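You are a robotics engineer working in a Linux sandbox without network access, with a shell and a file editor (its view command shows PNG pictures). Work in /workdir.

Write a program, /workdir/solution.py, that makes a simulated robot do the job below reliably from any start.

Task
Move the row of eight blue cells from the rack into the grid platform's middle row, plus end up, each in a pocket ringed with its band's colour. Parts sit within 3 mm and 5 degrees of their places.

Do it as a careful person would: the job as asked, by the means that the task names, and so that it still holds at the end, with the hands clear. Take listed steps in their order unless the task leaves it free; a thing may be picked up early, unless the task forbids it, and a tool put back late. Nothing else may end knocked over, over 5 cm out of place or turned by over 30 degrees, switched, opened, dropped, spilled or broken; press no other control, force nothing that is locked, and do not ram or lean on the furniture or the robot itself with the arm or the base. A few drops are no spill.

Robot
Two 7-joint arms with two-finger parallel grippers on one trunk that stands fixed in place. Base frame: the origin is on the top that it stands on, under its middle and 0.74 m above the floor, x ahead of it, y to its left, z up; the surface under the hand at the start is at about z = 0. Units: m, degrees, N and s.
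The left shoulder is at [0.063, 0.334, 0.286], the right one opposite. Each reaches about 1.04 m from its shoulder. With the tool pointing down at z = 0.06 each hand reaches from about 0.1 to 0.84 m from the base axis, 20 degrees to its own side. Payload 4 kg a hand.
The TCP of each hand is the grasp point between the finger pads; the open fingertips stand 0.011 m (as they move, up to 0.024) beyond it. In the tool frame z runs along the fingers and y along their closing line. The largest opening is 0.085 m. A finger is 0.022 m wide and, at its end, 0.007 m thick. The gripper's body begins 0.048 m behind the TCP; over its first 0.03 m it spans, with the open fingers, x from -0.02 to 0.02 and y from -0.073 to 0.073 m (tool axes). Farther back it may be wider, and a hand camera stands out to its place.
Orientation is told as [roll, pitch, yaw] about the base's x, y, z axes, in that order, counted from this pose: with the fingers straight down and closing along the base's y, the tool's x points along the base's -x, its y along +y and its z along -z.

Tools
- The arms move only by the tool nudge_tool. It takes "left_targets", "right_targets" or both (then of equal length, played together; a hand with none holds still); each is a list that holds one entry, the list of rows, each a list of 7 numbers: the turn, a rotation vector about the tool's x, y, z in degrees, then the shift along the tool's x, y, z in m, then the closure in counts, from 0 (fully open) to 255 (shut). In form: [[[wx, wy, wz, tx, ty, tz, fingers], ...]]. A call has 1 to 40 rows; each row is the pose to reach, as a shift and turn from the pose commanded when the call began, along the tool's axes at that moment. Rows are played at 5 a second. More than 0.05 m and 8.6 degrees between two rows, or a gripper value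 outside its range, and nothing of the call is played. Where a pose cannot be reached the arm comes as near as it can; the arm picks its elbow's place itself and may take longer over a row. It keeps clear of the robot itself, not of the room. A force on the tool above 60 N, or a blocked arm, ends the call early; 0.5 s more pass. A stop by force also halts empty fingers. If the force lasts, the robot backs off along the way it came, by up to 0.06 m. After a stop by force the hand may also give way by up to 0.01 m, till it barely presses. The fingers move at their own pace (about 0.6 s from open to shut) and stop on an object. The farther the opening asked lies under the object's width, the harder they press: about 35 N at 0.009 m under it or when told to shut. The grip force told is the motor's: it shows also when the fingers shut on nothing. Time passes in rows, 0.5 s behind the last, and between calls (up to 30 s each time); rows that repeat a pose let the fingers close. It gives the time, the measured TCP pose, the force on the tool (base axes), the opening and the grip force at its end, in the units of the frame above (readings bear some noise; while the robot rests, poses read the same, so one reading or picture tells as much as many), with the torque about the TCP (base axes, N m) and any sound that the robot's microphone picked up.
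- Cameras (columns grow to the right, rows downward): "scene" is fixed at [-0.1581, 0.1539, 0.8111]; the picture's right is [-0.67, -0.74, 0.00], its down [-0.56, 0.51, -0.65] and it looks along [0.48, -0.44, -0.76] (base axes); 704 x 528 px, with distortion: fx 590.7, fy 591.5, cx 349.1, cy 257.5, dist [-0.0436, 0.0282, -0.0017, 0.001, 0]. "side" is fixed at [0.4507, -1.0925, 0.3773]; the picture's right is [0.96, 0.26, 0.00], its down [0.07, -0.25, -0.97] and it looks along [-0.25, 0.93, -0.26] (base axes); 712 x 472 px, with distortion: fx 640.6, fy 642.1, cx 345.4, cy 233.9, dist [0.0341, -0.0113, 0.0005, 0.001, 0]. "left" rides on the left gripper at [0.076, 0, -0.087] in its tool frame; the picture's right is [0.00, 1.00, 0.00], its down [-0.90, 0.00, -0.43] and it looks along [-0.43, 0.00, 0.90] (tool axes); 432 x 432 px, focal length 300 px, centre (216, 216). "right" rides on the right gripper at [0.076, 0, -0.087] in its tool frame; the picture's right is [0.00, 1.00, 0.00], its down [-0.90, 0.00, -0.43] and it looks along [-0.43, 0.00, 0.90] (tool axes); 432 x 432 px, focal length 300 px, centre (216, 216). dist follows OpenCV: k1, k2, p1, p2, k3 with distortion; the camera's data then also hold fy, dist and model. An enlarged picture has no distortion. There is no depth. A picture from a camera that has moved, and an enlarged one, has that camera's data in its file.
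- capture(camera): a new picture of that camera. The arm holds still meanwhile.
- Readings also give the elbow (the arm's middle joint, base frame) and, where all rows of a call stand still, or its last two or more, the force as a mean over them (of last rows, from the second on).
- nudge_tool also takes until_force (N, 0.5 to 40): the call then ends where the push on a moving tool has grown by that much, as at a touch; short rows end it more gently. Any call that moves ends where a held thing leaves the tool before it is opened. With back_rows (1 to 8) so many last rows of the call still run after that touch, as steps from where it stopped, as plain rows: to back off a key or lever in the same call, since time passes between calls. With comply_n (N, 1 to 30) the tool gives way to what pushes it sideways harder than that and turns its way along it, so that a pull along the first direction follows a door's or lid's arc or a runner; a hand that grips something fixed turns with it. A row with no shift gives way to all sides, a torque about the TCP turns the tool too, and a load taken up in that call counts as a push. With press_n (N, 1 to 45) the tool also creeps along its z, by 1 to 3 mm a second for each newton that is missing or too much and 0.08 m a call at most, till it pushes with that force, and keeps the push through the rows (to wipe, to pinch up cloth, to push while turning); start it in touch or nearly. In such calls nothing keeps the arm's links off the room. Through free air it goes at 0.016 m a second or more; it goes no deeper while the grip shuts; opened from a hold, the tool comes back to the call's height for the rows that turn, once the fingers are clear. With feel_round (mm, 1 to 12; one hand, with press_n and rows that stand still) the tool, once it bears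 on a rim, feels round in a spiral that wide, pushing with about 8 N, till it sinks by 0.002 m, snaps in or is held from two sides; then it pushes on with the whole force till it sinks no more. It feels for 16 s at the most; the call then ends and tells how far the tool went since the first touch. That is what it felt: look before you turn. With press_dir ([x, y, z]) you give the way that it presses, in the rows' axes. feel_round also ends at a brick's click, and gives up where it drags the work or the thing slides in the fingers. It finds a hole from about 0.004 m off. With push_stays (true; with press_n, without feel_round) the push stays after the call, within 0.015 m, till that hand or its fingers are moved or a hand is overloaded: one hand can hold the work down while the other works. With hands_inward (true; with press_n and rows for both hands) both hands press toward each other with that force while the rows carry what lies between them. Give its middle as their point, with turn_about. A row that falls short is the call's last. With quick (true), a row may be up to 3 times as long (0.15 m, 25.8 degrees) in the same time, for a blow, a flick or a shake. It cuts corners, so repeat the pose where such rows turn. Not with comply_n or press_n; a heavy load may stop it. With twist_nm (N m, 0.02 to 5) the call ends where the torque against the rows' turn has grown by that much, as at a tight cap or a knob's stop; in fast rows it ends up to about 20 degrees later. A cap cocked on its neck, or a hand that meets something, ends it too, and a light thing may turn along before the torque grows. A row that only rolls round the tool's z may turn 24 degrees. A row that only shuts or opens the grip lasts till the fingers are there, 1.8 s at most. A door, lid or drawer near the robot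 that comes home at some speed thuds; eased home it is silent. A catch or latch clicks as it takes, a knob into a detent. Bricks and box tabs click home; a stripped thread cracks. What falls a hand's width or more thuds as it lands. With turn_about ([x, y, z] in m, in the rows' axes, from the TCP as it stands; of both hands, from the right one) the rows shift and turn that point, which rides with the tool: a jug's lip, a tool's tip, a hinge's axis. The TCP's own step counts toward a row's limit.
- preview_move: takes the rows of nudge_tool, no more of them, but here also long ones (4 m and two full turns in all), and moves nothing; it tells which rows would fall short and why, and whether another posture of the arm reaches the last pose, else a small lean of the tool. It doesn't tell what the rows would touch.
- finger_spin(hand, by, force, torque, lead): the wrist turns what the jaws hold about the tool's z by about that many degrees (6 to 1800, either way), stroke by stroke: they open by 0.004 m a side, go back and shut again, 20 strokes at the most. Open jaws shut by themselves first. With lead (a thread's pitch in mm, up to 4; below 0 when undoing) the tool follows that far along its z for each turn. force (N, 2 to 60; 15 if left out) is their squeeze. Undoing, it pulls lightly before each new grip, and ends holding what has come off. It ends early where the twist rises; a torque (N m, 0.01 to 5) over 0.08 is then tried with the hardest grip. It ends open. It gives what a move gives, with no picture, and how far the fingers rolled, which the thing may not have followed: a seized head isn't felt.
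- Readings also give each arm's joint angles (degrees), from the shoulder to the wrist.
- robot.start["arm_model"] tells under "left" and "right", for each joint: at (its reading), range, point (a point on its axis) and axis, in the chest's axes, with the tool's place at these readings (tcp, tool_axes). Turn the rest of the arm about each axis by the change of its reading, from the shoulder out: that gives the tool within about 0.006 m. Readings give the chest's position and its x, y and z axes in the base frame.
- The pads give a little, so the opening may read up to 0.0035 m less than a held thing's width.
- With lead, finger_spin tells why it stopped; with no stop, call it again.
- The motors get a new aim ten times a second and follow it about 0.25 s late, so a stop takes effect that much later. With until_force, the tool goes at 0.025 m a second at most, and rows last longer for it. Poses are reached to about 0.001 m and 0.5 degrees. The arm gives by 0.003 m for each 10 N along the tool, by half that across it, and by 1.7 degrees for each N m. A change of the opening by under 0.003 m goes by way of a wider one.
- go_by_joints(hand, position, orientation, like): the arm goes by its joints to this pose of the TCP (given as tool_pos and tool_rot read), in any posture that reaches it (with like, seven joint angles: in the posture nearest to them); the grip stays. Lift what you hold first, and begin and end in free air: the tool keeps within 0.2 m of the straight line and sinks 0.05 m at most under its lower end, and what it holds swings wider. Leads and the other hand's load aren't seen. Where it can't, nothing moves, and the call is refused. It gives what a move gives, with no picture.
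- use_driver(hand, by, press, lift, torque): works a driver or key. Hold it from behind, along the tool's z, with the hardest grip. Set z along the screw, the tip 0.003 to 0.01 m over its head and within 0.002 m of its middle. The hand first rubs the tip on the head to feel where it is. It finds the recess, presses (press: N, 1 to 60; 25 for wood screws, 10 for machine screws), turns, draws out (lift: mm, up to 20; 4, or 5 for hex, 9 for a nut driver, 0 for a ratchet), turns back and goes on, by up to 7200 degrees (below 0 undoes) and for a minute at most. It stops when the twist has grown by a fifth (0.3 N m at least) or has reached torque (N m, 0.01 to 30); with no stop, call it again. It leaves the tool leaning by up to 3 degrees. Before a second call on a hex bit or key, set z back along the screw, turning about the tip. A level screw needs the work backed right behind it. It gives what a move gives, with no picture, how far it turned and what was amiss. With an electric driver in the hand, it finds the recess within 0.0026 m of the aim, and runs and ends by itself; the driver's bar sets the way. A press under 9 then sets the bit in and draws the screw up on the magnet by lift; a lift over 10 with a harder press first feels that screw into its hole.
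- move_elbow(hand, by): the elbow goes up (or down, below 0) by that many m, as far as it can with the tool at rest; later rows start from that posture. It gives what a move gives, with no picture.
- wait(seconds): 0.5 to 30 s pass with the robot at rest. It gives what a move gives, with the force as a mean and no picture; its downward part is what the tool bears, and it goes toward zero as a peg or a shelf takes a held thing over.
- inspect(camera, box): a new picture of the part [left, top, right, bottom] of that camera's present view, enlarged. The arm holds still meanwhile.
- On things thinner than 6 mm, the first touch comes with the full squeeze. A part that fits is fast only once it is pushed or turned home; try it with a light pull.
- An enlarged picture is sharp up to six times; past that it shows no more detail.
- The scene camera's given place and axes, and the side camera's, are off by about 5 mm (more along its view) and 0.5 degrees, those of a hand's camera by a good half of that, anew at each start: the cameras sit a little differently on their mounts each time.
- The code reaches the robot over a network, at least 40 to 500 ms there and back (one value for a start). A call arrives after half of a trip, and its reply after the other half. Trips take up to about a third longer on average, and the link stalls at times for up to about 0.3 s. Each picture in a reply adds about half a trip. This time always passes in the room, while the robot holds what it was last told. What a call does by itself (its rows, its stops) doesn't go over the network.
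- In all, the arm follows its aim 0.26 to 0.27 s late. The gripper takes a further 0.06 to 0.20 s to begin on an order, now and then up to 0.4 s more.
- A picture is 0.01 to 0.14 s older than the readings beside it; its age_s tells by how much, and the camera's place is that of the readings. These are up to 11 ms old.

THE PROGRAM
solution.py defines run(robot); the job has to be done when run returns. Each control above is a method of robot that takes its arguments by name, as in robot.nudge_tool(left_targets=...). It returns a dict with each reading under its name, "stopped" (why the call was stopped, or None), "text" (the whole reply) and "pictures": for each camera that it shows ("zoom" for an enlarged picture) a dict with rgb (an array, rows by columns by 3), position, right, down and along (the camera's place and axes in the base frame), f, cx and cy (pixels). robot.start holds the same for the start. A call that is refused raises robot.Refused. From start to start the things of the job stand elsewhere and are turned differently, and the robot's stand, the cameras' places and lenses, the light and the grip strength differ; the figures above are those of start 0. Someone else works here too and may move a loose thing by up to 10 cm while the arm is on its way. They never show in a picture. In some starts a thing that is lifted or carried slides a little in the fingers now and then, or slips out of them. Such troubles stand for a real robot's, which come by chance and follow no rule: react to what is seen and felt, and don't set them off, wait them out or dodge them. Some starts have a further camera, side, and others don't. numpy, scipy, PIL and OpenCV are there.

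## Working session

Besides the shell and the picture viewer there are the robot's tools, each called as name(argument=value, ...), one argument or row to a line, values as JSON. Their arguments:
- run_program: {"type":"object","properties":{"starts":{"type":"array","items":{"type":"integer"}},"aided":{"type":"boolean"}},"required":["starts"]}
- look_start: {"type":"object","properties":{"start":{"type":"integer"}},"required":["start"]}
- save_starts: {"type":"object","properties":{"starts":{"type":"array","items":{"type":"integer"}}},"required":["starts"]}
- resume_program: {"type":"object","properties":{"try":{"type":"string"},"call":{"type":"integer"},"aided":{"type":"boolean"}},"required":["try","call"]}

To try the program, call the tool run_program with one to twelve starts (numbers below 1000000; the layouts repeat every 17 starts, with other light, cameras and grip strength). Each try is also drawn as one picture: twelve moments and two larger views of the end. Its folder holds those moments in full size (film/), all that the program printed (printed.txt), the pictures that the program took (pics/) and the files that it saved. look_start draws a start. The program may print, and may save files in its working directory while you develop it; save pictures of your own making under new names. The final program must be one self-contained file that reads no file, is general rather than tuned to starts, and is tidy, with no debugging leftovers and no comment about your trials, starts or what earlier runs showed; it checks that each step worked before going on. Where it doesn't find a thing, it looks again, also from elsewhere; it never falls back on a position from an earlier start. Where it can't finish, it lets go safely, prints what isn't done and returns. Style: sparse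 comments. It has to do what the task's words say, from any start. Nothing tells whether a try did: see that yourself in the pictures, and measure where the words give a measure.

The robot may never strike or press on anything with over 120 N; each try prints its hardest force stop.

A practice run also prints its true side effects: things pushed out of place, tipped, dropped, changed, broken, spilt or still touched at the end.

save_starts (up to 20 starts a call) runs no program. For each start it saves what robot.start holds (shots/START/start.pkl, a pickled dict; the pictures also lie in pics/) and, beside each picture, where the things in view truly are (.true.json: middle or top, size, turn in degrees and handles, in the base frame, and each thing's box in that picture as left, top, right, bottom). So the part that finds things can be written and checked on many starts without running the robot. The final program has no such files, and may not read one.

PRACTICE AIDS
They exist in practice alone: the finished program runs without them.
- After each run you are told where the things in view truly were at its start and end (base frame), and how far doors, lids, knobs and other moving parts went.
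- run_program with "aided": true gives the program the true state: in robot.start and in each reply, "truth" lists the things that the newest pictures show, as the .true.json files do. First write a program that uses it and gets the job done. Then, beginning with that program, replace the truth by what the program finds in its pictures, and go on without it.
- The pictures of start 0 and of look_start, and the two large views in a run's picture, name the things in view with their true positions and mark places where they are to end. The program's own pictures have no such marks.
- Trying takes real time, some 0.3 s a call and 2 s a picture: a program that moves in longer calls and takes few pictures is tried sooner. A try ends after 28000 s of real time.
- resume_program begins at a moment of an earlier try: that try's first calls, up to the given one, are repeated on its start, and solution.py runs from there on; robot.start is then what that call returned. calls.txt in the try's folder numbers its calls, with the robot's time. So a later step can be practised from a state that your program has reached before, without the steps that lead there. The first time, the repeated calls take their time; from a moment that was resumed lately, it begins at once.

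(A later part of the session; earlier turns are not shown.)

```bash
cd /workdir && cat src/e_plan.py
```

```text
# ---------------------------------------------------------------- planning

SAFE_Z = 0.102  # over any standing cell
RELEASE = 0.044


def outside(gaps):
    return np.linalg.norm(np.maximum(gaps, 0), axis=-1) + np.minimum(gaps.max(-1), 0)


def box_distance(points, low, high):
    return outside(np.maximum(low - points, points - high))


def rod_distance(points, start, axis, length, radius):
    offset = points - start
    along = offset @ axis
    across = np.sqrt(np.maximum(np.einsum("...i,...i", offset, offset) - along ** 2, 0)) - radius
    along = np.abs(along - length / 2) - length / 2
    return np.hypot(np.maximum(across, 0), np.maximum(along, 0)) + np.minimum(np.maximum(across, along), 0)


def shell(box, step):
    lines = [np.linspace(lo, hi, int(np.ceil((hi - lo) / step)) + 1) for lo, hi in zip(*box)]
    points = np.stack(np.meshgrid(*lines), -1).reshape(-1, 3)
    return points[(np.isclose(points, box[0]) | np.isclose(points, box[1])).any(1)]


@lru_cache(None)
def hand_points(opening, coarse=1):
    """Points on the hand and wrist, in the tool frame."""
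    wrist = on_cylinder(np.arange(-WRIST - 0.05, -0.14, 0.03), 0.048, range(0, 360, 30))[:, ::-1]
    return np.vstack([*(shell(box, 0.0075 * coarse) for box in finger_boxes(opening)), shell(PALM, 0.013 * coarse),
                      *(shell(box, 0.02 * coarse) for box in HAND_BOXES), wrist])


def tightness(clearance):
    return np.where(clearance < 0.0025, np.inf, 3 * ramp(-clearance, -0.012, 0) ** 2)


def strain(slack):
    return np.where(slack < 4, np.inf, 2 * ramp(-slack, -22, 0) ** 2)


class Room:
    """What stands on the table. The platform's y axis points away from the rack, towards the leaflet."""

    def __init__(self, grid, rack, arms):
        self.grid, self.rack, self.cells, self.rings = grid, rack, [], []
        self.near_arm, self.far_arm = sorted(arms, key=lambda arm: grid.to_local(arm.shoulder)[1])

    @property
    def slabs(self):
        return slab_top(self.grid, BLOCK_HALF, GRID_Z), slab_top(self.rack, RACK_HALF, RACK_Z)

    def places(self, xs, ys, step):
        x, y = np.meshgrid(np.arange(*xs, step), np.arange(*ys, step))
        return self.grid.to_base(np.stack([x.ravel(), y.ravel(), np.zeros(x.size)], -1))

    def seat(self, pocket, grid=None):
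        return Cell((grid or self.grid).to_base(row_places(FLOOR_Z + CELL_L / 2)[pocket]), UP, self.rings[pocket])

    def pocket_of(self, cell):
        """The pocket in which the cell rightly stands, or None."""
        for pocket, colour in enumerate(self.rings):
            if (colour == cell.colour and np.linalg.norm(self.seat(pocket).centre - cell.centre) < 0.006
                    and angle(cell.axis, UP) < 9):
                return pocket
        return None

    def others(self, cell):
        return [other for other in self.cells if other is not cell]

    def blocked(self, pocket, cells):
        return self.cell_distance(cell_points(self.seat(pocket)) + 0.01 * UP, cells).min() < 0.003

    def free_pockets(self, cell):
        return [pocket for pocket, colour in enumerate(self.rings)
                if colour == cell.colour and not self.blocked(pocket, self.others(cell))]

    @staticmethod
    def cell_distance(points, cells):
        nearest, flat = np.ones(points.shape[:-1]), points.reshape(-1, 3)
        low, high = flat.min(0, initial=9), flat.max(0, initial=-9)
        for cell in cells:
            if box_distance(cell.centre, low, high) < 0.07:
                nearest = np.minimum(nearest, rod_distance(points, cell.foot, cell.axis, CELL_L, CELL_R))
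        return nearest

    def robot_distance(self, points):
        """From the post in the middle of the robot, its leaning pole, and the arms' columns."""
        post = [rod_distance(points, np.zeros(3), UP, 0.04, 0.05), rod_distance(points, np.zeros(3), UP, 0.083, 0.046),
                box_distance(points, (-0.095, -0.028, 0.083), (0.07, 0.028, 0.103)),
                rod_distance(points, 0.1 * UP, unit(np.array([-0.28, 0, 0.96])), 0.8, 0.018)]
        return np.min(post + [rod_distance(points, arm.shoulder * [1, 1, 0], UP, 0.33, 0.047)
                              for arm in (self.near_arm, self.far_arm)], axis=0)

    def clearance(self, points, cells):
        """Each point's distance from everything, up to 0.03. Heights are well known, so the table's counts double."""
        local = self.grid.to_local(points)
        x, y, z = np.moveaxis(local, -1, 0)
        leaflet = np.max([0.82 * (0.08 + 0.7 * z - y), z - 0.27, np.minimum(np.abs(x) - 0.37, 0.18 - y)], axis=0)
        nearest = np.min([leaflet, 2 * z, np.full_like(z, 0.03)], axis=0)
        inner, low = points[..., 0] < 0.15, z < SAFE_Z + 0.02
        nearest[inner] = np.minimum(nearest[inner], self.robot_distance(points[inner]) - 0.003)
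        nearest[low] = np.minimum(nearest[low], self.cell_distance(points[low], cells))
        low = z < RACK_Z + 0.03
        nearest[low] = np.min([nearest[low], box_distance(local[low], (-0.192, -0.096, -1), (0.192, 0.082, FLOOR_Z)),
                               box_distance(local[low], (*-BLOCK_HALF, -1), (*BLOCK_HALF, GRID_Z)),
                               box_distance(self.rack.to_local(points[low]), (*-RACK_HALF, -1), (*RACK_HALF, RACK_Z))],
                              axis=0)
        return nearest

    def swept(self, points, start, goal, cells):
        """The least clearance of the tool's points on a straight way without turning."""
        way = np.linspace(0, 1, int(np.linalg.norm(goal.p - start.p) / 0.012) + 2)[:, None, None] ** 1.5
        return self.clearance(start.to_base(points) + way * (goal.p - start.p), cells).min()


def above(pose, points, way=UP, height=SAFE_Z):
    """The pose moved along the way until all the tool's points are over the standing cells."""
    return pose.shifted(way * max(height - pose.to_base(points)[:, 2].min(), 0) / way[2])


def hold_of(tip, depth, crossing, colour):
    """A cell in the tool frame, tipped about the closing line; its axis crosses the tool's at that depth."""
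    axis = -np.array([np.sin(np.radians(tip)), 0, np.cos(np.radians(tip))])
    return Cell(crossing * UP - axis * (DISC - depth), axis, colour)


def endwise(held):
    return abs(held.axis[1]) > 0.9


def grip_width(held):
    return CELL_L if endwise(held) else 2 * CELL_R


def release_width(held):
    return FULL_OPEN if endwise(held) else RELEASE


def insertable(held):
    """Whether the hand's camera can measure a cell so held against a ring."""
    return not endwise(held) and -20 < np.degrees(np.arctan2(-held.axis[0], -held.axis[2])) < 43


def contact_length(held):
    line = held.centre + np.arange(-CELL_L / 2, DISC, 0.001)[:, None] * held.axis
    return 0.001 * ((np.abs(line[:, 0]) < 0.011) & (np.abs(line[:, 2] - 0.005) < 0.0186)).sum()


def holds(cell):
    """Ways to have the cell in the fingers, each with its cost."""
    for tip in (0, 10, 20, 30, 37, 45, 52, 60, 70, 80, 90, 120, 135, -12, -30, -45, -60, -75, -90, -120, -135):
        for depth, crossing in ((0.017, 0.005), (0.010, 0.009), (0.018, 0.013), (0.018, 0.0175), (0.034, 0.016)):
            held = hold_of(tip, depth, crossing, cell.colour)
            if contact_length(held) > 0.017:
                yield held, abs(tip) / 70 + 0.6 * (tip > 30) + 60 * max(0.036 - contact_length(held), 0)
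    if abs(cell.axis[2]) < 0.3:
        yield Cell(0.008 * UP, np.array([0.0, 1, 0]), cell.colour), 2.5


def poses_round(held, cell, step):
    """The tool's poses, turned in steps about the cell's axis, that give this hold on it."""
    across = unit(np.cross(held.axis, np.cross((1, 0, 0) if endwise(held) else (0, 1, 0), held.axis)))
    inner = np.array([held.axis, across, np.cross(held.axis, across)])
    outer = np.array([cell.axis, *square_to(cell.axis)]).T
    R = turn(cell.axis * np.radians(np.arange(0, 360, step))[:, None]) @ outer @ inner
    return cell.centre - R @ held.centre, R


def set_downs(room, arm, held, goal, cells, step=10):
    """The poses in which the held cell can be let go at the goal, with their costs, the best first."""
    p, R = poses_round(held, goal, step)
    cost = strain(np.minimum(arm.slack(p, R), arm.slack(p + 0.09 * UP, R))) + np.where(R[:, 2, 2] > -0.4, np.inf, 0)
    for coarse, lifts in ((2, [0]), (1, [0, 0.03])):
        usable = np.flatnonzero(np.isfinite(cost))
        if len(usable):
            points = p[usable, None] + hand_points(release_width(held), coarse) @ R[usable].transpose(0, 2, 1)
            cost[usable] += tightness(np.min([room.clearance(points + z * UP, cells).min(1) for z in lifts], axis=0)) / 2
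    return [(cost[k], Pose(p[k], R[k])) for k in np.argsort(cost) if np.isfinite(cost[k])]


def has_room(room, arm, pose):
    """Whether the arm can take this pose and let go of a cell there."""
    return arm.slack(pose.p, pose.R) > 0 and room.clearance(pose.to_base(hand_points(RELEASE)), room.cells).min() > 0.003


def spare_spots(room, arm, cells):
    """Free places on the table that this arm and the near one both reach, the handiest first."""
    spots = room.places((-0.4, 0.41), (-0.36, 0.0), 0.02)
    low = spots + 0.02 * UP
    free = np.min([*(np.linalg.norm(low - cell.centre, axis=1) - 0.035 for cell in cells), room.robot_distance(low) - 0.06,
                   box_distance(room.grid.to_local(low), (-0.2, -0.1, -1), (0.2, 0.1, 1)),
                   box_distance(room.rack.to_local(low), (*-RACK_HALF, -1), (*RACK_HALF, 1))], axis=0)
    radius, own = (np.linalg.norm((spots - one.shoulder)[:, :2], axis=1) for one in (room.near_arm, arm))
    cost = (20 * np.maximum(0.07 - free, 0) + 5 * np.maximum(np.abs(radius - 0.43) - 0.06, 0)
            + 5 * np.maximum(own - 0.7, 0) + np.linalg.norm(spots - room.grid.p, axis=1))
    chosen = []
    for k in np.argsort(cost):
        if free[k] > 0.04 and len(chosen) < 6 and all(np.linalg.norm(spots[k] - spot) > 0.08 for spot in chosen):
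            chosen.append(spots[k])
    return chosen


def staging(room, arm, cells):
    """Ways for a cell to stand or lie on the table from which the near arm takes it well, each with its cost."""
    options = []
    for spot in spare_spots(room, arm, cells):
        lying = [(1, Cell(spot + CELL_R * UP, axis, ""), hold_of(45, 0.018, 0.0175, ""), 180)
                 for axis in heading(np.radians(np.arange(0, 360, 15)))]
        for extra, cell, held, step in [(0, Cell(spot + CELL_L / 2 * UP, UP, ""), hold_of(0, 0.017, 0.005, ""), 45), *lying]:
            options += [(extra + cost, cell) for cost, _ in set_downs(room, room.near_arm, held, cell, cells, step)[:1]]
    return sorted(options, key=lambda option: option[0])


def set_asides(room, arm, held, options, cells):
    """The poses that put the held cell down in one of these ways, with their costs, the best first."""
    ways = []
    for extra, goal in options:
        if ways and extra > min(way[0] for way in ways) - 0.3:
            break
        ways += [(extra + cost, pose) for cost, pose in set_downs(room, arm, held, goal, cells, 15)]
    return sorted(ways, key=lambda way: way[0])


@dataclass(eq=False)
class Grasp:
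    held: Cell
    pose: Pose
    cost: float
    direct: bool  # else the cell has to be set aside and taken anew
    hover: Pose = None
    opening: float = 0


def grasps(room, arm, cell, pockets):
    """Yields the grasps for the cell, the good ones first; each is examined in stages, as far as it stays ahead."""
    others, queue = room.others(cell), []
    for held, cost in holds(cell):
        p, R = poses_round(held, cell, 7.5)
        lean, direct = angle(R[..., 2], -UP), bool(pockets) and insertable(held)
        costs = cost + lean / 150 + 4 * (not direct) + strain(np.minimum(arm.slack(p, R), arm.slack(p + 0.07 * UP, R)))
        for k in np.flatnonzero(np.isfinite(costs) & (lean < 66)):
            queue.append((costs[k], len(queue), 0, Grasp(held, Pose(p[k], R[k]), costs[k], direct)))

    @lru_cache(None)
    def placings(held):
        return [(price + pocket / 4 - pockets[0] / 4, arm.polar(pose)[5])
                for pocket in pockets for price, pose in set_downs(room, arm, held, room.seat(pocket), others)]

    options = lru_cache(None)(lambda: staging(room, arm, others))

    @lru_cache(None)
    def aside_cost(held):
        return min([cost for cost, _ in set_asides(room, arm, held, options(), others)] + [np.inf])

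    def fit(grasp):
        return 0.3 * tightness(room.clearance(grasp.pose.to_base(hand_points(grip_width(grasp.held), 2)), others).min())

    def approach(grasp):
        pose, trials = grasp.pose, []
        for opening in (FULL_OPEN,) if endwise(grasp.held) else (0.056, 0.047, 0.041):
            points = hand_points(opening)
            if room.clearance(pose.to_base(points), room.cells).min() < 0.0025:
                continue
            for extra, way in ((0, UP), (0.1, -pose.R[:, 2])):
                hover = above(pose, points, way)
                price = tightness(room.swept(points, pose, hover, room.cells)) + strain(arm.slack(hover.p, hover.R)) / 2
                trials.append((price + extra, opening, hover))
            if min(trial[0] for trial in trials) < 0.3:
                break
        price, grasp.opening, grasp.hover = min(trials + [(np.inf, 0, None)], key=lambda trial: trial[0])
        lifted = above(pose, cell_points(grasp.held))
        return price + tightness(room.swept(hand_points(grip_width(grasp.held), 2), pose, lifted, others)) / 2

    def insertion(grasp):
        if not grasp.direct:
            return 0
        spin = arm.polar(grasp.pose)[5]
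        prices = [price + abs(there - spin) / 6 for price, there in placings(grasp.held)]
        grasp.direct = bool(prices)
        return min(prices + [4])

    def detour(grasp):
        return 0 if grasp.direct else aside_cost(grasp.held)

    stages = fit, insertion, approach, detour
    heapq.heapify(queue)
    while queue:
        _, order, stage, grasp = heapq.heappop(queue)
        if stage == len(stages):
            yield grasp
            continue
        grasp.cost = grasp.cost + stages[stage](grasp)
        if np.isfinite(grasp.cost):
            heapq.heappush(queue, (grasp.cost * (1 - 0.02 * 2 ** stage) - 0.05 * (stage + 1), order, stage + 1, grasp))


def routes(room, arm, goal, points):
    """Yields ways for the tool to the goal that keep its points over what is low and clear of what is tall."""
    start, middle = above(arm.pose, points), room.grid.to_base(np.array([0, -0.08, 0]))

    def eased(pose):
        return pose.shifted(0.09 * unit((middle - pose.p) * [1, 1, 0]) + 0.02 * UP)

    reach, spin = middle - arm.shoulder, (arm.polar(start)[5] + arm.polar(goal)[5]) / 2
    low, high = (arm.from_polar([np.arctan2(reach[1], reach[0]), 0.42, z, 0, 0, spin]) for z in (0.24, 0.4))
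    least = min(0.011, *(room.clearance(pose.to_base(points), room.cells).min() for pose in (start, goal))) - 0.001
    for stops in ([], [eased(goal)], [eased(start)], [eased(start), eased(goal)], [low], [high],
                  [eased(start), low, eased(goal)], [eased(start), high, eased(goal)]):
        poses, last_joint = [start], arm.joints[6]
        for stop in stops + [goal]:
            poses += [above(pose, points) for pose in arm.swing(poses[-1], stop, last_joint)]
            last_joint = np.degrees(arm.polar(stop)[5]) * arm.spin_sign
        p, R = np.array([pose.p for pose in poses]), np.array([pose.R for pose in poses])
        if (room.clearance(p[:, None] + points @ R.transpose(0, 2, 1), room.cells).min() > least
                and arm.slack(p, R).min() > min(2, arm.slack(start.p, start.R) - 2)):
            yield poses
```

```bash
cd /workdir && cat src/f_job.py
```

```text
# ---------------------------------------------------------------- the job

STEPS = 45
LOOK_Z, PARK_Z = 0.30, 0.42
OVER_RIM = (GRID_Z - FLOOR_Z + 0.005) * UP
ROUGH, SLIGHT = (0.006, 0.004, 0.0025, 0.0015), (0.002, 0.002, 0.0005, 0.005)  # reaches and leeway for fit_platform
# Where to look on the platform's axes, x counted away from the arm; where the camera should face; from how high.
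MIDDLE = (0, -0.1, 90, LOOK_Z)
SURVEY = [(0.13, -0.13, 90, LOOK_Z), (0.13, -0.13, 10, LOOK_Z), (-0.14, -0.16, 20, LOOK_Z), (-0.13, -0.13, 120, LOOK_Z)]
CLOSE_UPS = [(-0.04, 0, 140, 0.15), (0.08, 0, 0, 0.15)]
SEARCH = [(-0.3, -0.1), (0.33, -0.08), (0.3, -0.3), (0.05, -0.32), (0.0, -0.02), (0.52, -0.15), (-0.45, -0.2)]


class Setback(Exception):
    """A step didn't go as planned, so the table has to be looked at again."""


class Job:
    def __init__(self, robot):
        self.robot = robot
        self.arms = [Arm(robot, side) for side in ("left", "right")]
        self.mounts = defaultdict(lambda: np.zeros(6))
        self.room = self.arm = self.held = None
        self.fresh = False  # the table was surveyed, and nothing has been touched since
        self.failures = []  # arm, pose and cell of each grasp that came to nothing
        self.alarms = []  # places at which something unexpected was seen

    # -- moving

    def points(self):
        if self.held is None:
            return hand_points(self.arm.opening, 2)
        load = cell_points(self.held)
        return np.vstack([hand_points(grip_width(self.held), 2), load, load + 0.012 * UP])

    def check_grip(self):
        if self.held is not None and abs(self.arm.width - grip_width(self.held)) > 0.008:
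            self.held = None
            self.arm.grip(self.arm.width + 0.005)
            raise Setback("the cell has slipped out of the fingers")

    def move(self, poses, **options):
        arrived = self.arm.play(poses + poses[-1:], **options)
        self.check_grip()
        if not arrived:
            raise Setback("a move was stopped or fell short")

    def travel(self, goal, then=()):
        """Goes to the goal by a clear route, provided that the arm could go on through the further poses."""
        for poses in islice(routes(self.room, self.arm, goal, self.points()), 3):
            if self.arm.can_pass([*poses, *then]):
                self.move(poses)
                return True
        return False

    def rise(self):
        self.move([above(self.arm.pose, self.points())])

    def park(self, arm):
        """Lifts an arm and swings it out to its own side of the table."""
        arm.rest(0.5)
        here, room = arm.pose, self.room
        bearing, *_, spin = arm.polar(here)
        if room:
            bearings, sign = np.radians(np.arange(-130, 131, 2)), -1 if arm is room.near_arm else 1
            outward = sign * (room.grid.to_local(arm.shoulder + 0.4 * heading(bearings))[:, 1] + 0.145)
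            aside = bearings[np.argmin(np.abs(bearings - bearing) + 30 * np.maximum(0.405 - outward, 0))]
        else:
            aside = bearing + 0.4 * np.sign(arm.shoulder[1])
        lifted = here.shifted(max(0.33 - here.p[2], 0) * UP)
        high, parked = (arm.from_polar([b, 0.4, PARK_Z, 0, 0, spin]) for b in (bearing, aside))
        arm.play([lifted, *arm.swing(lifted, high, arm.joints[6]), *arm.swing(high, parked, arm.joints[6])])

    def change_to(self, arm):
        if self.arm:
            self.go_over(*MIDDLE)
        self.park(self.arms[arm is self.arms[0]])
        arm.rest(0.5)
        self.arm = arm

    def go_over(self, x, y, yaw, z):
        """Brings the hand's camera over a place by the platform, facing as nearly that way as the arm allows."""
        arm, room = self.arm, self.room
        away = np.array([-np.sign(room.grid.to_local(arm.shoulder)[0]), 1, 1])
        ways = (heading(np.radians(yaw + np.array(sorted(range(-180, 180, 10), key=abs)))) * away) @ room.grid.R.T
        p = room.grid.to_base(away * [x, y, z]) + 0.55 * (z - 0.19) * ways
        R = np.array([downward(np.arctan2(way[1], way[0])) for way in ways])
        clear = room.clearance(p[:, None] + self.points() @ R.transpose(0, 2, 1), []).min(1) > 0.02
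        goals = [Pose(p[k], R[k]) for k in np.flatnonzero(clear & (arm.slack(p, R) > 12))[:6:2]]
        twisted = arm.elbow_swivel() > 20 and min(arm.pose.p[2], z) > LOOK_Z - 0.02
        return twisted and any(map(arm.go_elbow_up, goals)) or any(map(self.travel, goals))

    # -- looking

    def look(self):
        arm = self.arm
        arm.rest(0.5)
        self.check_grip()
        return View(self.robot.capture(camera=arm.side)["pictures"][arm.side], self.mounts[arm.side], arm)

    def look_from(self, stops):
        views = []
        for stop in stops:
            if self.go_over(*stop):
                view = self.look()
                views.append(view.without([self.held.to_base(view.tool)] if self.held else []))
        return views

    def locate(self, pictures):
        """Finds the platform and the rack roughly, in pictures of the whole table."""
        views = [View(picture, self.mounts[camera]) for camera, picture in pictures.items()]
        grid, _, view = max(((*find_row([view], ring_marks, GRID_Z, (0.4, 0), 0.5), view) for view in views),
                            key=lambda found: found[1])
        rack = find_rack([view], grid)
        if grid.to_local(rack.p)[1] > 0:
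            grid = Pose(grid.p, grid.R @ turn(UP * np.pi))
        self.room = Room(grid, rack, self.arms)

    def fit_rings(self, views, grid, leeway, calibrate=False):
        """Fits the platform to the views. False if they don't bear it out."""
        if len(views) < 2:
            return False
        bare = [view.without(self.room.cells) for view in views]
        grid, support = fit_platform(bare, grid, ROUGH, leeway, calibrate)
        _trace("rings", self.arm.side, len(views), support, np.round(grid.p * 1e3, 1), np.round(views[0].mount * 1e3, 1))
        if support < 22 * len(views):
            return False
        self.room.grid = grid
        return True

    def calibrate(self, views, grid, leeway):
        """Fits the mount of the hand's camera to the rings, in these views and then also in some from close by."""
        if not (self.fit_rings(views, grid, leeway, True)
                and self.fit_rings(views + self.look_from(CLOSE_UPS), self.room.grid, leeway, True)):
            self.mounts[self.arm.side][:] = 0
            raise Setback("the platform's rings aren't seen")

    def survey(self):
        """Measures the platform, the rack and all cells with the hand's camera."""
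        room, views = self.room, self.look_from(SURVEY)
        if len(views) < 2:
            raise Setback("the platform can't be looked at")
        if not room.rings:
            self.calibrate(views, find_platform(views, room.grid), (0.01, 0.01, 0, 0.02))
            rings = [COLOURS[k] for k in ring_colours(views, room.grid).argmax(1)]
            if any(rings.count(colour) != 2 for colour in COLOURS):
                raise Setback("the rings' colours aren't clear")
            room.rings = rings
        elif not (self.fit_rings(views, room.grid, SLIGHT) or self.fit_rings(views, find_platform(views, room.grid), SLIGHT)):
            raise Setback("the platform's rings aren't seen")
        room.rack = find_rack(views, room.grid)
        covers = [cover(view, room.slabs) for view in views]
        room.cells = [room.seat(pocket) for pocket in range(8) if is_seated(views, covers, room.seat(pocket))]
        self.add_cells(views, room.places((-0.42, 0.42), (-0.44, 0.09), 0.005))
        for x, y in SEARCH:
            if self.missing() and (views := self.look_from([(x, y, yaw, LOOK_Z) for yaw in (90, 0)])):
                self.add_cells(views, room.places((-0.7, 0.7), (-0.44, 0.11), 0.005))
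        self.fresh = True
        _trace("rack", np.round(room.grid.to_local(room.rack.p) * 1e3), " ".join("%s%s" % (c.colour[0], room.pocket_of(c) if room.pocket_of(c) is not None else str(np.int32(np.round([*c.centre * 1e3, angle(c.axis, UP)])))) for c in room.cells))

    def missing(self):
        """The colours of which fewer than two cells are accounted for."""
        colours = [cell.colour for cell in [*self.room.cells, self.held] if cell]
        return [colour for colour in COLOURS if colours.count(colour) < 2]

    def add_cells(self, views, places):
        room = self.room
        if self.missing():
            for cell in map(settled, find_cells(views, room.slabs, places, room.cells)):
                if cell.colour in self.missing() and room.cell_distance(cell.centre[None], room.cells)[0] > 0.008:
                    room.cells.append(cell)

    def check_surroundings(self, view, place):
        """Makes sure that no cell has come to be near this place since the survey."""
        known = self.room.cells + ([self.held.to_base(view.tool)] if self.held else [])
        _trace("      stray", round(stray_blue(view, known, place, self.room.grid) * 1e6))
        if (stray_blue(view, known, place, self.room.grid) > 0.0003
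                and all(np.linalg.norm(place - alarm) > 0.02 for alarm in self.alarms)):
            self.alarms.append(place)
            raise Setback("a cell stands where none was")

    # -- taking a cell

    def rank(self, cell):
        """Cells go in the leaflet's order, except that one which gives trouble is put off."""
        tries = sum(np.linalg.norm(cell.centre - other.centre) < 0.015 for _, _, other in self.failures)
        return tries // 5, COLOURS.index(cell.colour)

    def loose_cells(self):
        """The cells still to be moved, but for those that only wait for a pocket."""
        room = self.room
        return [cell for cell in room.cells if room.pocket_of(cell) is None
                and (room.free_pockets(cell) or any(room.blocked(pocket, [cell]) for pocket in range(8)))]

    def grasps_for(self, arm, cell):
        """The far arm only fetches a cell to where the near arm can take it."""
        room = self.room
        for grasp in grasps(room, arm, cell, room.free_pockets(cell) if arm is room.near_arm else []):
            if sum(near(grasp.pose, pose, 0.012, 12) for other, pose, _ in self.failures if other is arm) < 2:
                yield grasp

    def choose(self):
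        """The arm and the cell to go on with: the easiest way in the first rank that has any."""
        for _, group in groupby(sorted(self.loose_cells(), key=self.rank), self.rank):
            cells, options = list(group), []
            for extra, arm in ((0, self.room.near_arm), (3, self.room.far_arm)):
                if all(cost > 9 for cost, _, _ in options):
                    options += [(grasp.cost + extra, arm, cell)
                                for cell in cells for grasp in islice(self.grasps_for(arm, cell), 1)]
            if options:
                return min(options, key=lambda option: option[0])[1:]
        return None, None

    def take(self, cell):
        """Goes to the cell, measures it from close by and lifts it; or just notes where it is, if that was off."""
        arm, room = self.arm, self.room
        for _ in range(2):
            if arm.elbow_swivel() > 20:
                self.go_over(*MIDDLE)
        for grasp in islice(self.grasps_for(arm, cell), 12):
            arm.opening = grasp.opening
            self.failures.append((arm, grasp.pose, cell))
            if self.travel(grasp.hover, straight(grasp.hover, grasp.pose, 0.02)):
                break
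            self.failures.append((arm, grasp.pose, cell))
        else:
            return
        _trace("take", arm.side, cell.colour, np.round(cell.centre * 1e3), "cost %.1f" % grasp.cost, grasp.direct, np.round(grasp.held.axis, 2), grasp.opening)
        view = self.look()
        seen = find_again(view, room.slabs, cell)
        if seen is None:
            raise Setback("the cell is no longer where it was")
        room.cells = room.others(cell) + [seen]
        self.check_surroundings(view, seen.centre)
        if np.linalg.norm(seen.centre - cell.centre) > 0.004 or angle(seen.axis, cell.axis) > 8:
            return
        hover, pose = grasp.hover.carried(cell, seen), grasp.pose.carried(cell, seen)
        self.fresh = False
        self.move([hover])
        reached = arm.play([pose, pose], until_force=7)
        if reached:
            arm.grip(0)
        if not reached or abs(arm.width - grip_width(grasp.held)) > 0.005:
            arm.grip(grasp.opening)
            self.move([hover])
            raise Setback("the fingers didn't get round the cell")
        self.held, room.cells = seen.to_local(arm.pose), room.others(seen)
        self.held.centre[1] = 0
        self.rise()
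        self.failures.pop()

    # -- putting it down

    def let_go(self):
        self.arm.grip(release_width(self.held))
        self.held, self.fresh = None, False
        self.rise()

    def hover_at(self, ways):
        """Goes over the best of these set-down poses that the arm can get to, and returns its entry."""
        here = self.arm.pose
        for way in sorted(ways, key=lambda way: way[0] + turned_by(way[1], here) / 300)[:10]:
            hover = above(way[1], self.points())
            if self.travel(hover, straight(hover, way[1], 0.02)):
                return way
        return None

    def aim(self, view, pocket, close):
        """Measures the held cell and its pocket in one picture. Returns the pose that seats it, or None."""
        room, held = self.room, find_held(view, self.held)
        if held is None:
            return None
        self.held, cell = held, held.to_base(view.tool)
        reaches = (0.002 if close else 0.004, 0.002, 0.0012)
        grid, support = fit_platform([view.without([*room.cells, cell])], room.grid, reaches, SLIGHT)
        _trace("      platform", support, np.round((room.seat(pocket, grid).centre - room.seat(pocket).centre) * 1e3, 2))
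        if support < 12 and not close:
            raise Setback("the platform is no longer where it was")
        return view.tool.carried(cell, room.seat(pocket, grid if support >= 12 else room.grid))

    def line_up(self, pocket, planned):
        """Brings the held cell just over its pocket, by sight.

        Returns the pose that seats it; None if the cell isn't made out, or has slid so that the hand has no room.
        """
        room, view = self.room, self.look()
        goal = self.aim(view, pocket, close=False)
        if goal is not None:
            self.check_surroundings(view, room.seat(pocket).centre)
        for step in range(4):
            if goal is None or not (near(goal, planned, 0.004, 4) or has_room(room, self.arm, goal)):
                return None
            _trace("   aim", pocket, np.round((goal.p - self.arm.pose.p) * 1e3, 2), "%.2f" % turned_by(goal, self.arm.pose))
            if step == 3 or near(goal.shifted(OVER_RIM), self.arm.pose, 0.0013, 1.5):
                return goal
            if not near(goal.shifted(OVER_RIM), self.arm.pose, 0.005, 5):
                self.move([above(goal, self.points())])
            self.move([goal.shifted(OVER_RIM)], until_force=7)
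            goal = self.aim(self.look(), pocket, close=True)

    def insert(self):
        """Puts the held cell into a pocket of its colour. False if it can't be done with this hold."""
        room = self.room
        for attempt in range(3):
            pockets = room.free_pockets(self.held) if insertable(self.held) else []
            way = self.hover_at([(cost + pocket / 4, pose, pocket) for pocket in pockets
                                 for cost, pose in set_downs(room, self.arm, self.held, room.seat(pocket), room.cells)])
            if way is None:
                return False
            _, planned, pocket = way
            goal = self.line_up(pocket, planned)
            if goal is not None and self.press_in(goal, feel=attempt > 0):
                self.let_go()
                self.confirm(pocket)
                return True
            self.rise()
        return False

    def press_in(self, goal, feel):
        """Lowers the cell into its pocket, if asked feeling for the hole. True if it has gone in."""
        arm = self.arm
        arm.play([goal.shifted(OVER_RIM), goal.shifted(0.0005 * UP)], until_force=12)
        if feel and arm.pose.p[2] > goal.p[2] + 0.012:
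            arm.play([arm.pose] * 3, press_n=10, feel_round=4, press_dir=(-UP @ arm.pose.R).tolist())
        _trace("   in", np.round((arm.pose.p - goal.p) * 1e3, 1), arm.reading[arm.side + "_ft_force"])
        self.check_grip()
        return arm.pose.p[2] < goal.p[2] + 0.006

    def confirm(self, pocket):
        view, seat = self.look(), self.room.seat(pocket)
        if not is_seated([view], [cover(view, self.room.slabs)], seat):
            raise Setback("the cell isn't seen in its pocket")
        self.room.cells.append(seat)

    def set_aside(self):
        """Puts the held cell down on the table, so that the near arm can take it anew."""
        arm, room = self.arm, self.room
        for _ in range(3):
            way = self.hover_at(set_asides(room, arm, self.held, staging(room, arm, room.cells), room.cells))
            if way is None:
                raise Setback("there is no place to put the cell down")
            pose, view, planned = way[1], self.look(), self.held.to_base(way[1])
            self.held = not endwise(self.held) and find_held(view, self.held) or self.held
            self.check_surroundings(view, planned.centre)
            corrected = pose.carried(self.held.to_base(pose), planned)
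            if near(corrected, pose, 0.004, 4):
                break
        _trace("aside", np.round(planned.centre * 1e3), np.round(planned.axis, 2))
        self.move([above(corrected, self.points())])
        arm.play([corrected.shifted(-0.003 * UP)], until_force=4)
        _trace("   down", np.round((arm.pose.p - corrected.p) * 1e3, 1))
        self.let_go()
        room.cells.append(planned)

    # -- the whole

    def set_up(self):
        """Finds the platform, if need be looking again with the arms out of the way, and surveys the table."""
        pictures = {"scene": self.robot.start["pictures"]["scene"]}
        for _ in range(3):
            try:
                self.locate(pictures)
                self.change_to(self.room.near_arm)
                return self.survey()
            except Setback as setback:
                print("Looking again:", setback)
            self.room = self.arm = None
            self.mounts.clear()
            for arm in self.arms:
                self.park(arm)
            pictures = {camera: self.robot.capture(camera=camera)["pictures"][camera]
                        for camera in self.robot.start["pictures"]}

    def start_afresh(self):
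        """Gets clear, lets things come to rest and surveys the table, with the near arm if the far one is empty."""
        self.arm.rest(2)
        self.check_grip()
        self.rise()
        if self.held is None:
            self.arm.opening = FULL_OPEN
            if self.arm is self.room.far_arm:
                self.change_to(self.room.near_arm)
        self.survey()

    def step(self):
        """Moves one cell. False when nothing more can or need be done."""
        if self.held is None:
            arm, cell = self.choose()
            if cell is None:
                if self.fresh:
                    return False
                self.start_afresh()
                return True
            if arm is not self.arm:
                self.change_to(arm)
            if not self.mounts[arm.side].any():
                self.calibrate(self.look_from(SURVEY), self.room.grid, (0.001, 0.001, 0, 0.002))
            self.take(cell)
        if self.held is not None and not (self.arm is self.room.near_arm and self.insert()):
            self.set_aside()
            self.start_afresh()
        return True

    def work(self):
        self.set_up()
        upset = False
        for _ in range(STEPS if self.room else 0):
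            try:
                if upset:
                    self.start_afresh()
                upset = False
                if not self.step():
                    break
            except Setback as setback:
                print("Looking again:", setback)
                upset = True

    def leave(self):
        """Puts down what is still held and takes the hand clear."""
        if self.arm is None:
            return
        if self.held is not None:
            with suppress(Setback):
                self.set_aside()
        if self.held is not None:
            self.arm.play([self.arm.pose.shifted(-self.arm.pose.p[2] * UP)], until_force=4)
            self.arm.grip(release_width(self.held))
        self.arm.play([self.arm.pose.shifted(max(0.2 - self.arm.pose.p[2], 0) * UP)])

    def report(self):
        if self.room is None:
            return print("Not done: the platform wasn't found.")
        filled = {self.room.pocket_of(cell) for cell in self.room.cells}
        empty = [colour for pocket, colour in enumerate(self.room.rings) if pocket not in filled]
        print(f"Not done: no cell in these pockets: {', '.join(empty)}." if empty else "Done: all eight cells are in place.")


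def run(robot):
    job = Job(robot)
    try:
        job.work()
    except robot.Refused as refusal:
        print("The robot refused a call:", refusal)
    job.leave()
    job.report()
```

```bash
cd /workdir && cat dev/hook.py dev/build.py dev/brief.sh dev/stats.py; cat dev/t_fp.py; ls runs | tail -20; df -h . | tail -1
```

```text
_lines, _print = [], print


def _trace(*a):
    _lines.append(' '.join(map(str, a)))


def print(*a):
    _trace(*a); _print(*a)


class _Logger:
    def __init__(s, robot):
        s._r, s.start, s.Refused, s.log = robot, robot.start, robot.Refused, []
    def __getattr__(s, name):
        import time
        def call(**k):
            t = time.time()
            try:
                r = getattr(s._r, name)(**k)
            except s.Refused as e:
                _trace('   #REFUSED', name, e); s.log.append((name, k, None)); raise
            s.log.append((name, k, r))
            extra = {a: b for a, b in r.items() if not a.startswith(('left_', 'right_', 'chest')) and 'joints allow' not in a and a not in ('text', 'pictures', 'truth', 'time', 'taken') and b is not None}
            h = k.get('hand') or ('left' if 'left_targets' in k else 'right')
            n = len(k[h + '_targets'][0]) if h + '_targets' in k else ''
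            o = {a: b for a, b in k.items() if 'targets' not in a and a not in ('position', 'orientation', 'like', 'box', 'hand')}
            if 'left_tool_pos' in r:
                _trace('   #%d' % len(s.log), name[:5], h[0], n, o or '', 't', r['time'], *[r[h + '_' + a] for a in ('tool_pos', 'joint angles', 'gripper_width', 'ft_force')], extra or '')
            else:
                _trace('   #%d' % len(s.log), name, o or '', extra or '')
            return r
        return call


_run = run


def run(robot):
    import pickle, time, traceback
    lg = _Logger(robot); t = time.time(); c = time.process_time()
    try:
        _run(lg)
    except Exception:
        print(traceback.format_exc())
    finally:
        print('real %.0f cpu %.0f' % (time.time() - t, time.process_time() - c))
        pickle.dump((robot.start, lg.log), open('log.pkl', 'wb'))
        open('trace.txt', 'w').write('\n'.join(_lines) + '\n')
import glob,sys
def core(): return ''.join(open(f).read() for f in sorted(glob.glob('/workdir/src/*.py')))
def load():
    import types
    m=types.ModuleType('sol'); sys.modules['sol']=m; m._trace=lambda *a:None; src=core(); open('/workdir/dev/_core.py','w').write(src)
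    exec(compile(src,'/workdir/dev/_core.py','exec'),m.__dict__); return m
if __name__=='__main__':
    open('/workdir/solution.py','w').write(core()+''.join('\n\n'+open(f).read() for f in sys.argv[1:]))
#!/bin/bash
# high-level lines of a trace, with the calls that were stopped
grep -v -E "^   #[0-9]+ (wait|capture|inspect)|every row is in reach" $1/trace.txt | awk '!/^   #/ || /stopped|short|reach|REFUSED|leant|sound|slid|left the/' | awk '/^rings/{skip=8;print;next} skip>0 && /cell_at/{skip--; s=s" "$(NF-1)"/"$NF; if(skip==0){print "   seats"s; s=""}; next} /^take/{skip=0} {print}'
import re,sys,glob,numpy as np
np.set_printoptions(precision=2,suppress=True,linewidth=200)
for run in sys.argv[1:]:
    L=open(run+'/trace.txt').read().split('\n'); T='\n'.join(L)
    ins=np.array([[float(v) for v in m.split()] for m in re.findall(r"^   in \[(.*?)\]",T,re.M)])
    held=re.findall(r"held .*? moved \[(.*?)\] ([\d.]+) \| .*? moved \[(.*?)\] ([\d.]+)",T)
    k=np.array([float(h[1]) for h in held]); s=np.array([float(h[3]) for h in held])
    stray=[int(x) for x in re.findall(r"stray (\d+)",T)]
    hov=[l.split()[-2:] for i,l in enumerate(L) if 'cell_at' in l and any(x.startswith('take') for x in L[i-3:i])]
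    conf=[l.split()[-2:] for i,l in enumerate(L) if 'cell_at' in l and any(x.startswith('   in') for x in L[i-5:i])]
    sup=[int(x) for x in re.findall(r"platform (\d+)",T)]
    print(run.split('/')[-1],'takes',T.count('\ntake'),'aside',T.count('\naside'),'in',len(ins),'max',np.abs(ins).max(0),'aims',T.count('   aim'),'held min %.2f slid %d'%(np.maximum(k,s).min(),(s>k+.07).sum()),'stray',max(stray),'hover',np.float32(hov).min(0),'conf',np.float32(conf).min(0),'sup',min(sup),'short',T.count('would fall short'),'joints',T.count(' go_by'),'stops',T.count("'stopped'"),'surveys',T.count('\nrack'),'caps',T.count('capture'))
from replay import *
import pickle
sets=[]
for run in sorted(glob.glob('/workdir/runs/01[01]_*')):
    sh=shots(run); s=int(run.split('start')[-1]); o,u,v=frame(s); K=list(sh)
    for ks in (K[:4],K[-4:]):
        V=[view(sh[k]) for k in ks]; g,n=S.fit_platform(V,S.level_pose(*o[:2],np.arctan2(u[1],u[0])),S.ROUGH,S.SLIGHT)
        T={tuple(np.round(t['centre'],2)):t for k in ks for t in sh[k].truth}.values()
        sets.append((s,V,g,[(t['name'].split('-')[0],np.array(t['centre'])+g.p-o,t['tilt']) for t in T]))
for run in runs():
    d=calibrated(run); sets.append((d.s,d.V[:4],d.grid,[(t['name'].split('-')[0],np.array(t['centre'])+d.grid.p-d.frame[0],t['tilt']) for t in d.cells]))
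log=[]; S._trace=lambda *a:log.append(a)
for s,V,g,T in sets:
    log.clear(); t=time.time(); F=S.find_cells(V,slabs(types.SimpleNamespace(grid=g)),places(g)); t=time.time()-t
    ok=lambda c:any(n==c.colour and np.linalg.norm(p-c.centre)<.006 and abs(S.angle(c.axis,S.UP)-tl)<10 for n,p,tl in T)
    print(s,'%.0fs'%t,sum(map(ok,F)),'/',len(F),'T:',' '.join('%s%d/%d'%(c.colour[0],100*sc,100*ag) for _,c,sc,ag in log if ok(c) and (sc<.55 or ag<.55)),' F:',' '.join('%s%d/%d'%(c.colour[0],100*sc,100*ag) for _,c,sc,ag in log if not ok(c) and ag>.38),flush=True)
007_start19
007_start20
007_start21
007_start22
007_start23
007_start25
008_start17
008_start26
008_start30
008_start31
009_start15
009_start2
010_start0
010_start15
011_start1
011_start13
011_start3
011_start4
011_start6
011_start7
/dev/vda        252G  2.7G   79G   4% /
```

```bash
cd /workdir && python3 dev/build.py dev/hook.py && ls runs/011_start1 runs/011_start1/film | head -40; cd dev && timeout 550 python3 t_fp.py 2>&1 | head -40
```

```text
runs/011_start1:
calls.txt
film
film.png
log.pkl
pics
printed.txt
solution.py
trace.txt

runs/011_start1/film:
00_0s.png
01_22s.png
02_50s.png
03_69s.png
04_89s.png
05_114s.png
06_136s.png
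07_176s.png
08_212s.png
09_252s.png
10_323s.png
11_363s.png
0 6s 8 / 8 T:   F: 
0 5s 6 / 6 T: r52/87  F: w62/47
15 6s 8 / 8 T:   F: 
15 4s 5 / 5 T:   F: 
1 7s 8 / 8 T:   F: 
1 4s 7 / 7 T:   F: 
13 5s 8 / 8 T:   F: 
13 3s 4 / 4 T:   F: 
3 6s 8 / 8 T:   F: 
3 3s 5 / 5 T:   F: 
4 6s 8 / 8 T:   F: y43/51 y43/51 y43/51
4 3s 6 / 6 T:   F: 
6 8s 8 / 8 T:   F: y58/38 y58/38
6 3s 5 / 5 T: y53/75  F: 
7 5s 8 / 8 T:   F: 
7 3s 6 / 6 T:   F: 
0 6s 8 / 8 T:   F: 
15 6s 8 / 8 T:   F: 
7 6s 8 / 8 T:   F: 
18 6s 8 / 8 T:   F: 
19 7s 8 / 8 T:   F: 
20 5s 8 / 8 T:   F: 
21 6s 8 / 8 T:   F: 
22 5s 8 / 8 T:   F: 
23 8s 8 / 8 T:   F: y59/38
25 6s 8 / 8 T:   F: 
17 6s 8 / 8 T:   F: 
26 6s 8 / 8 T:   F: g32/47 g32/47 g32/47
30 5s 8 / 8 T:   F: 
31 6s 8 / 8 T:   F: 
```

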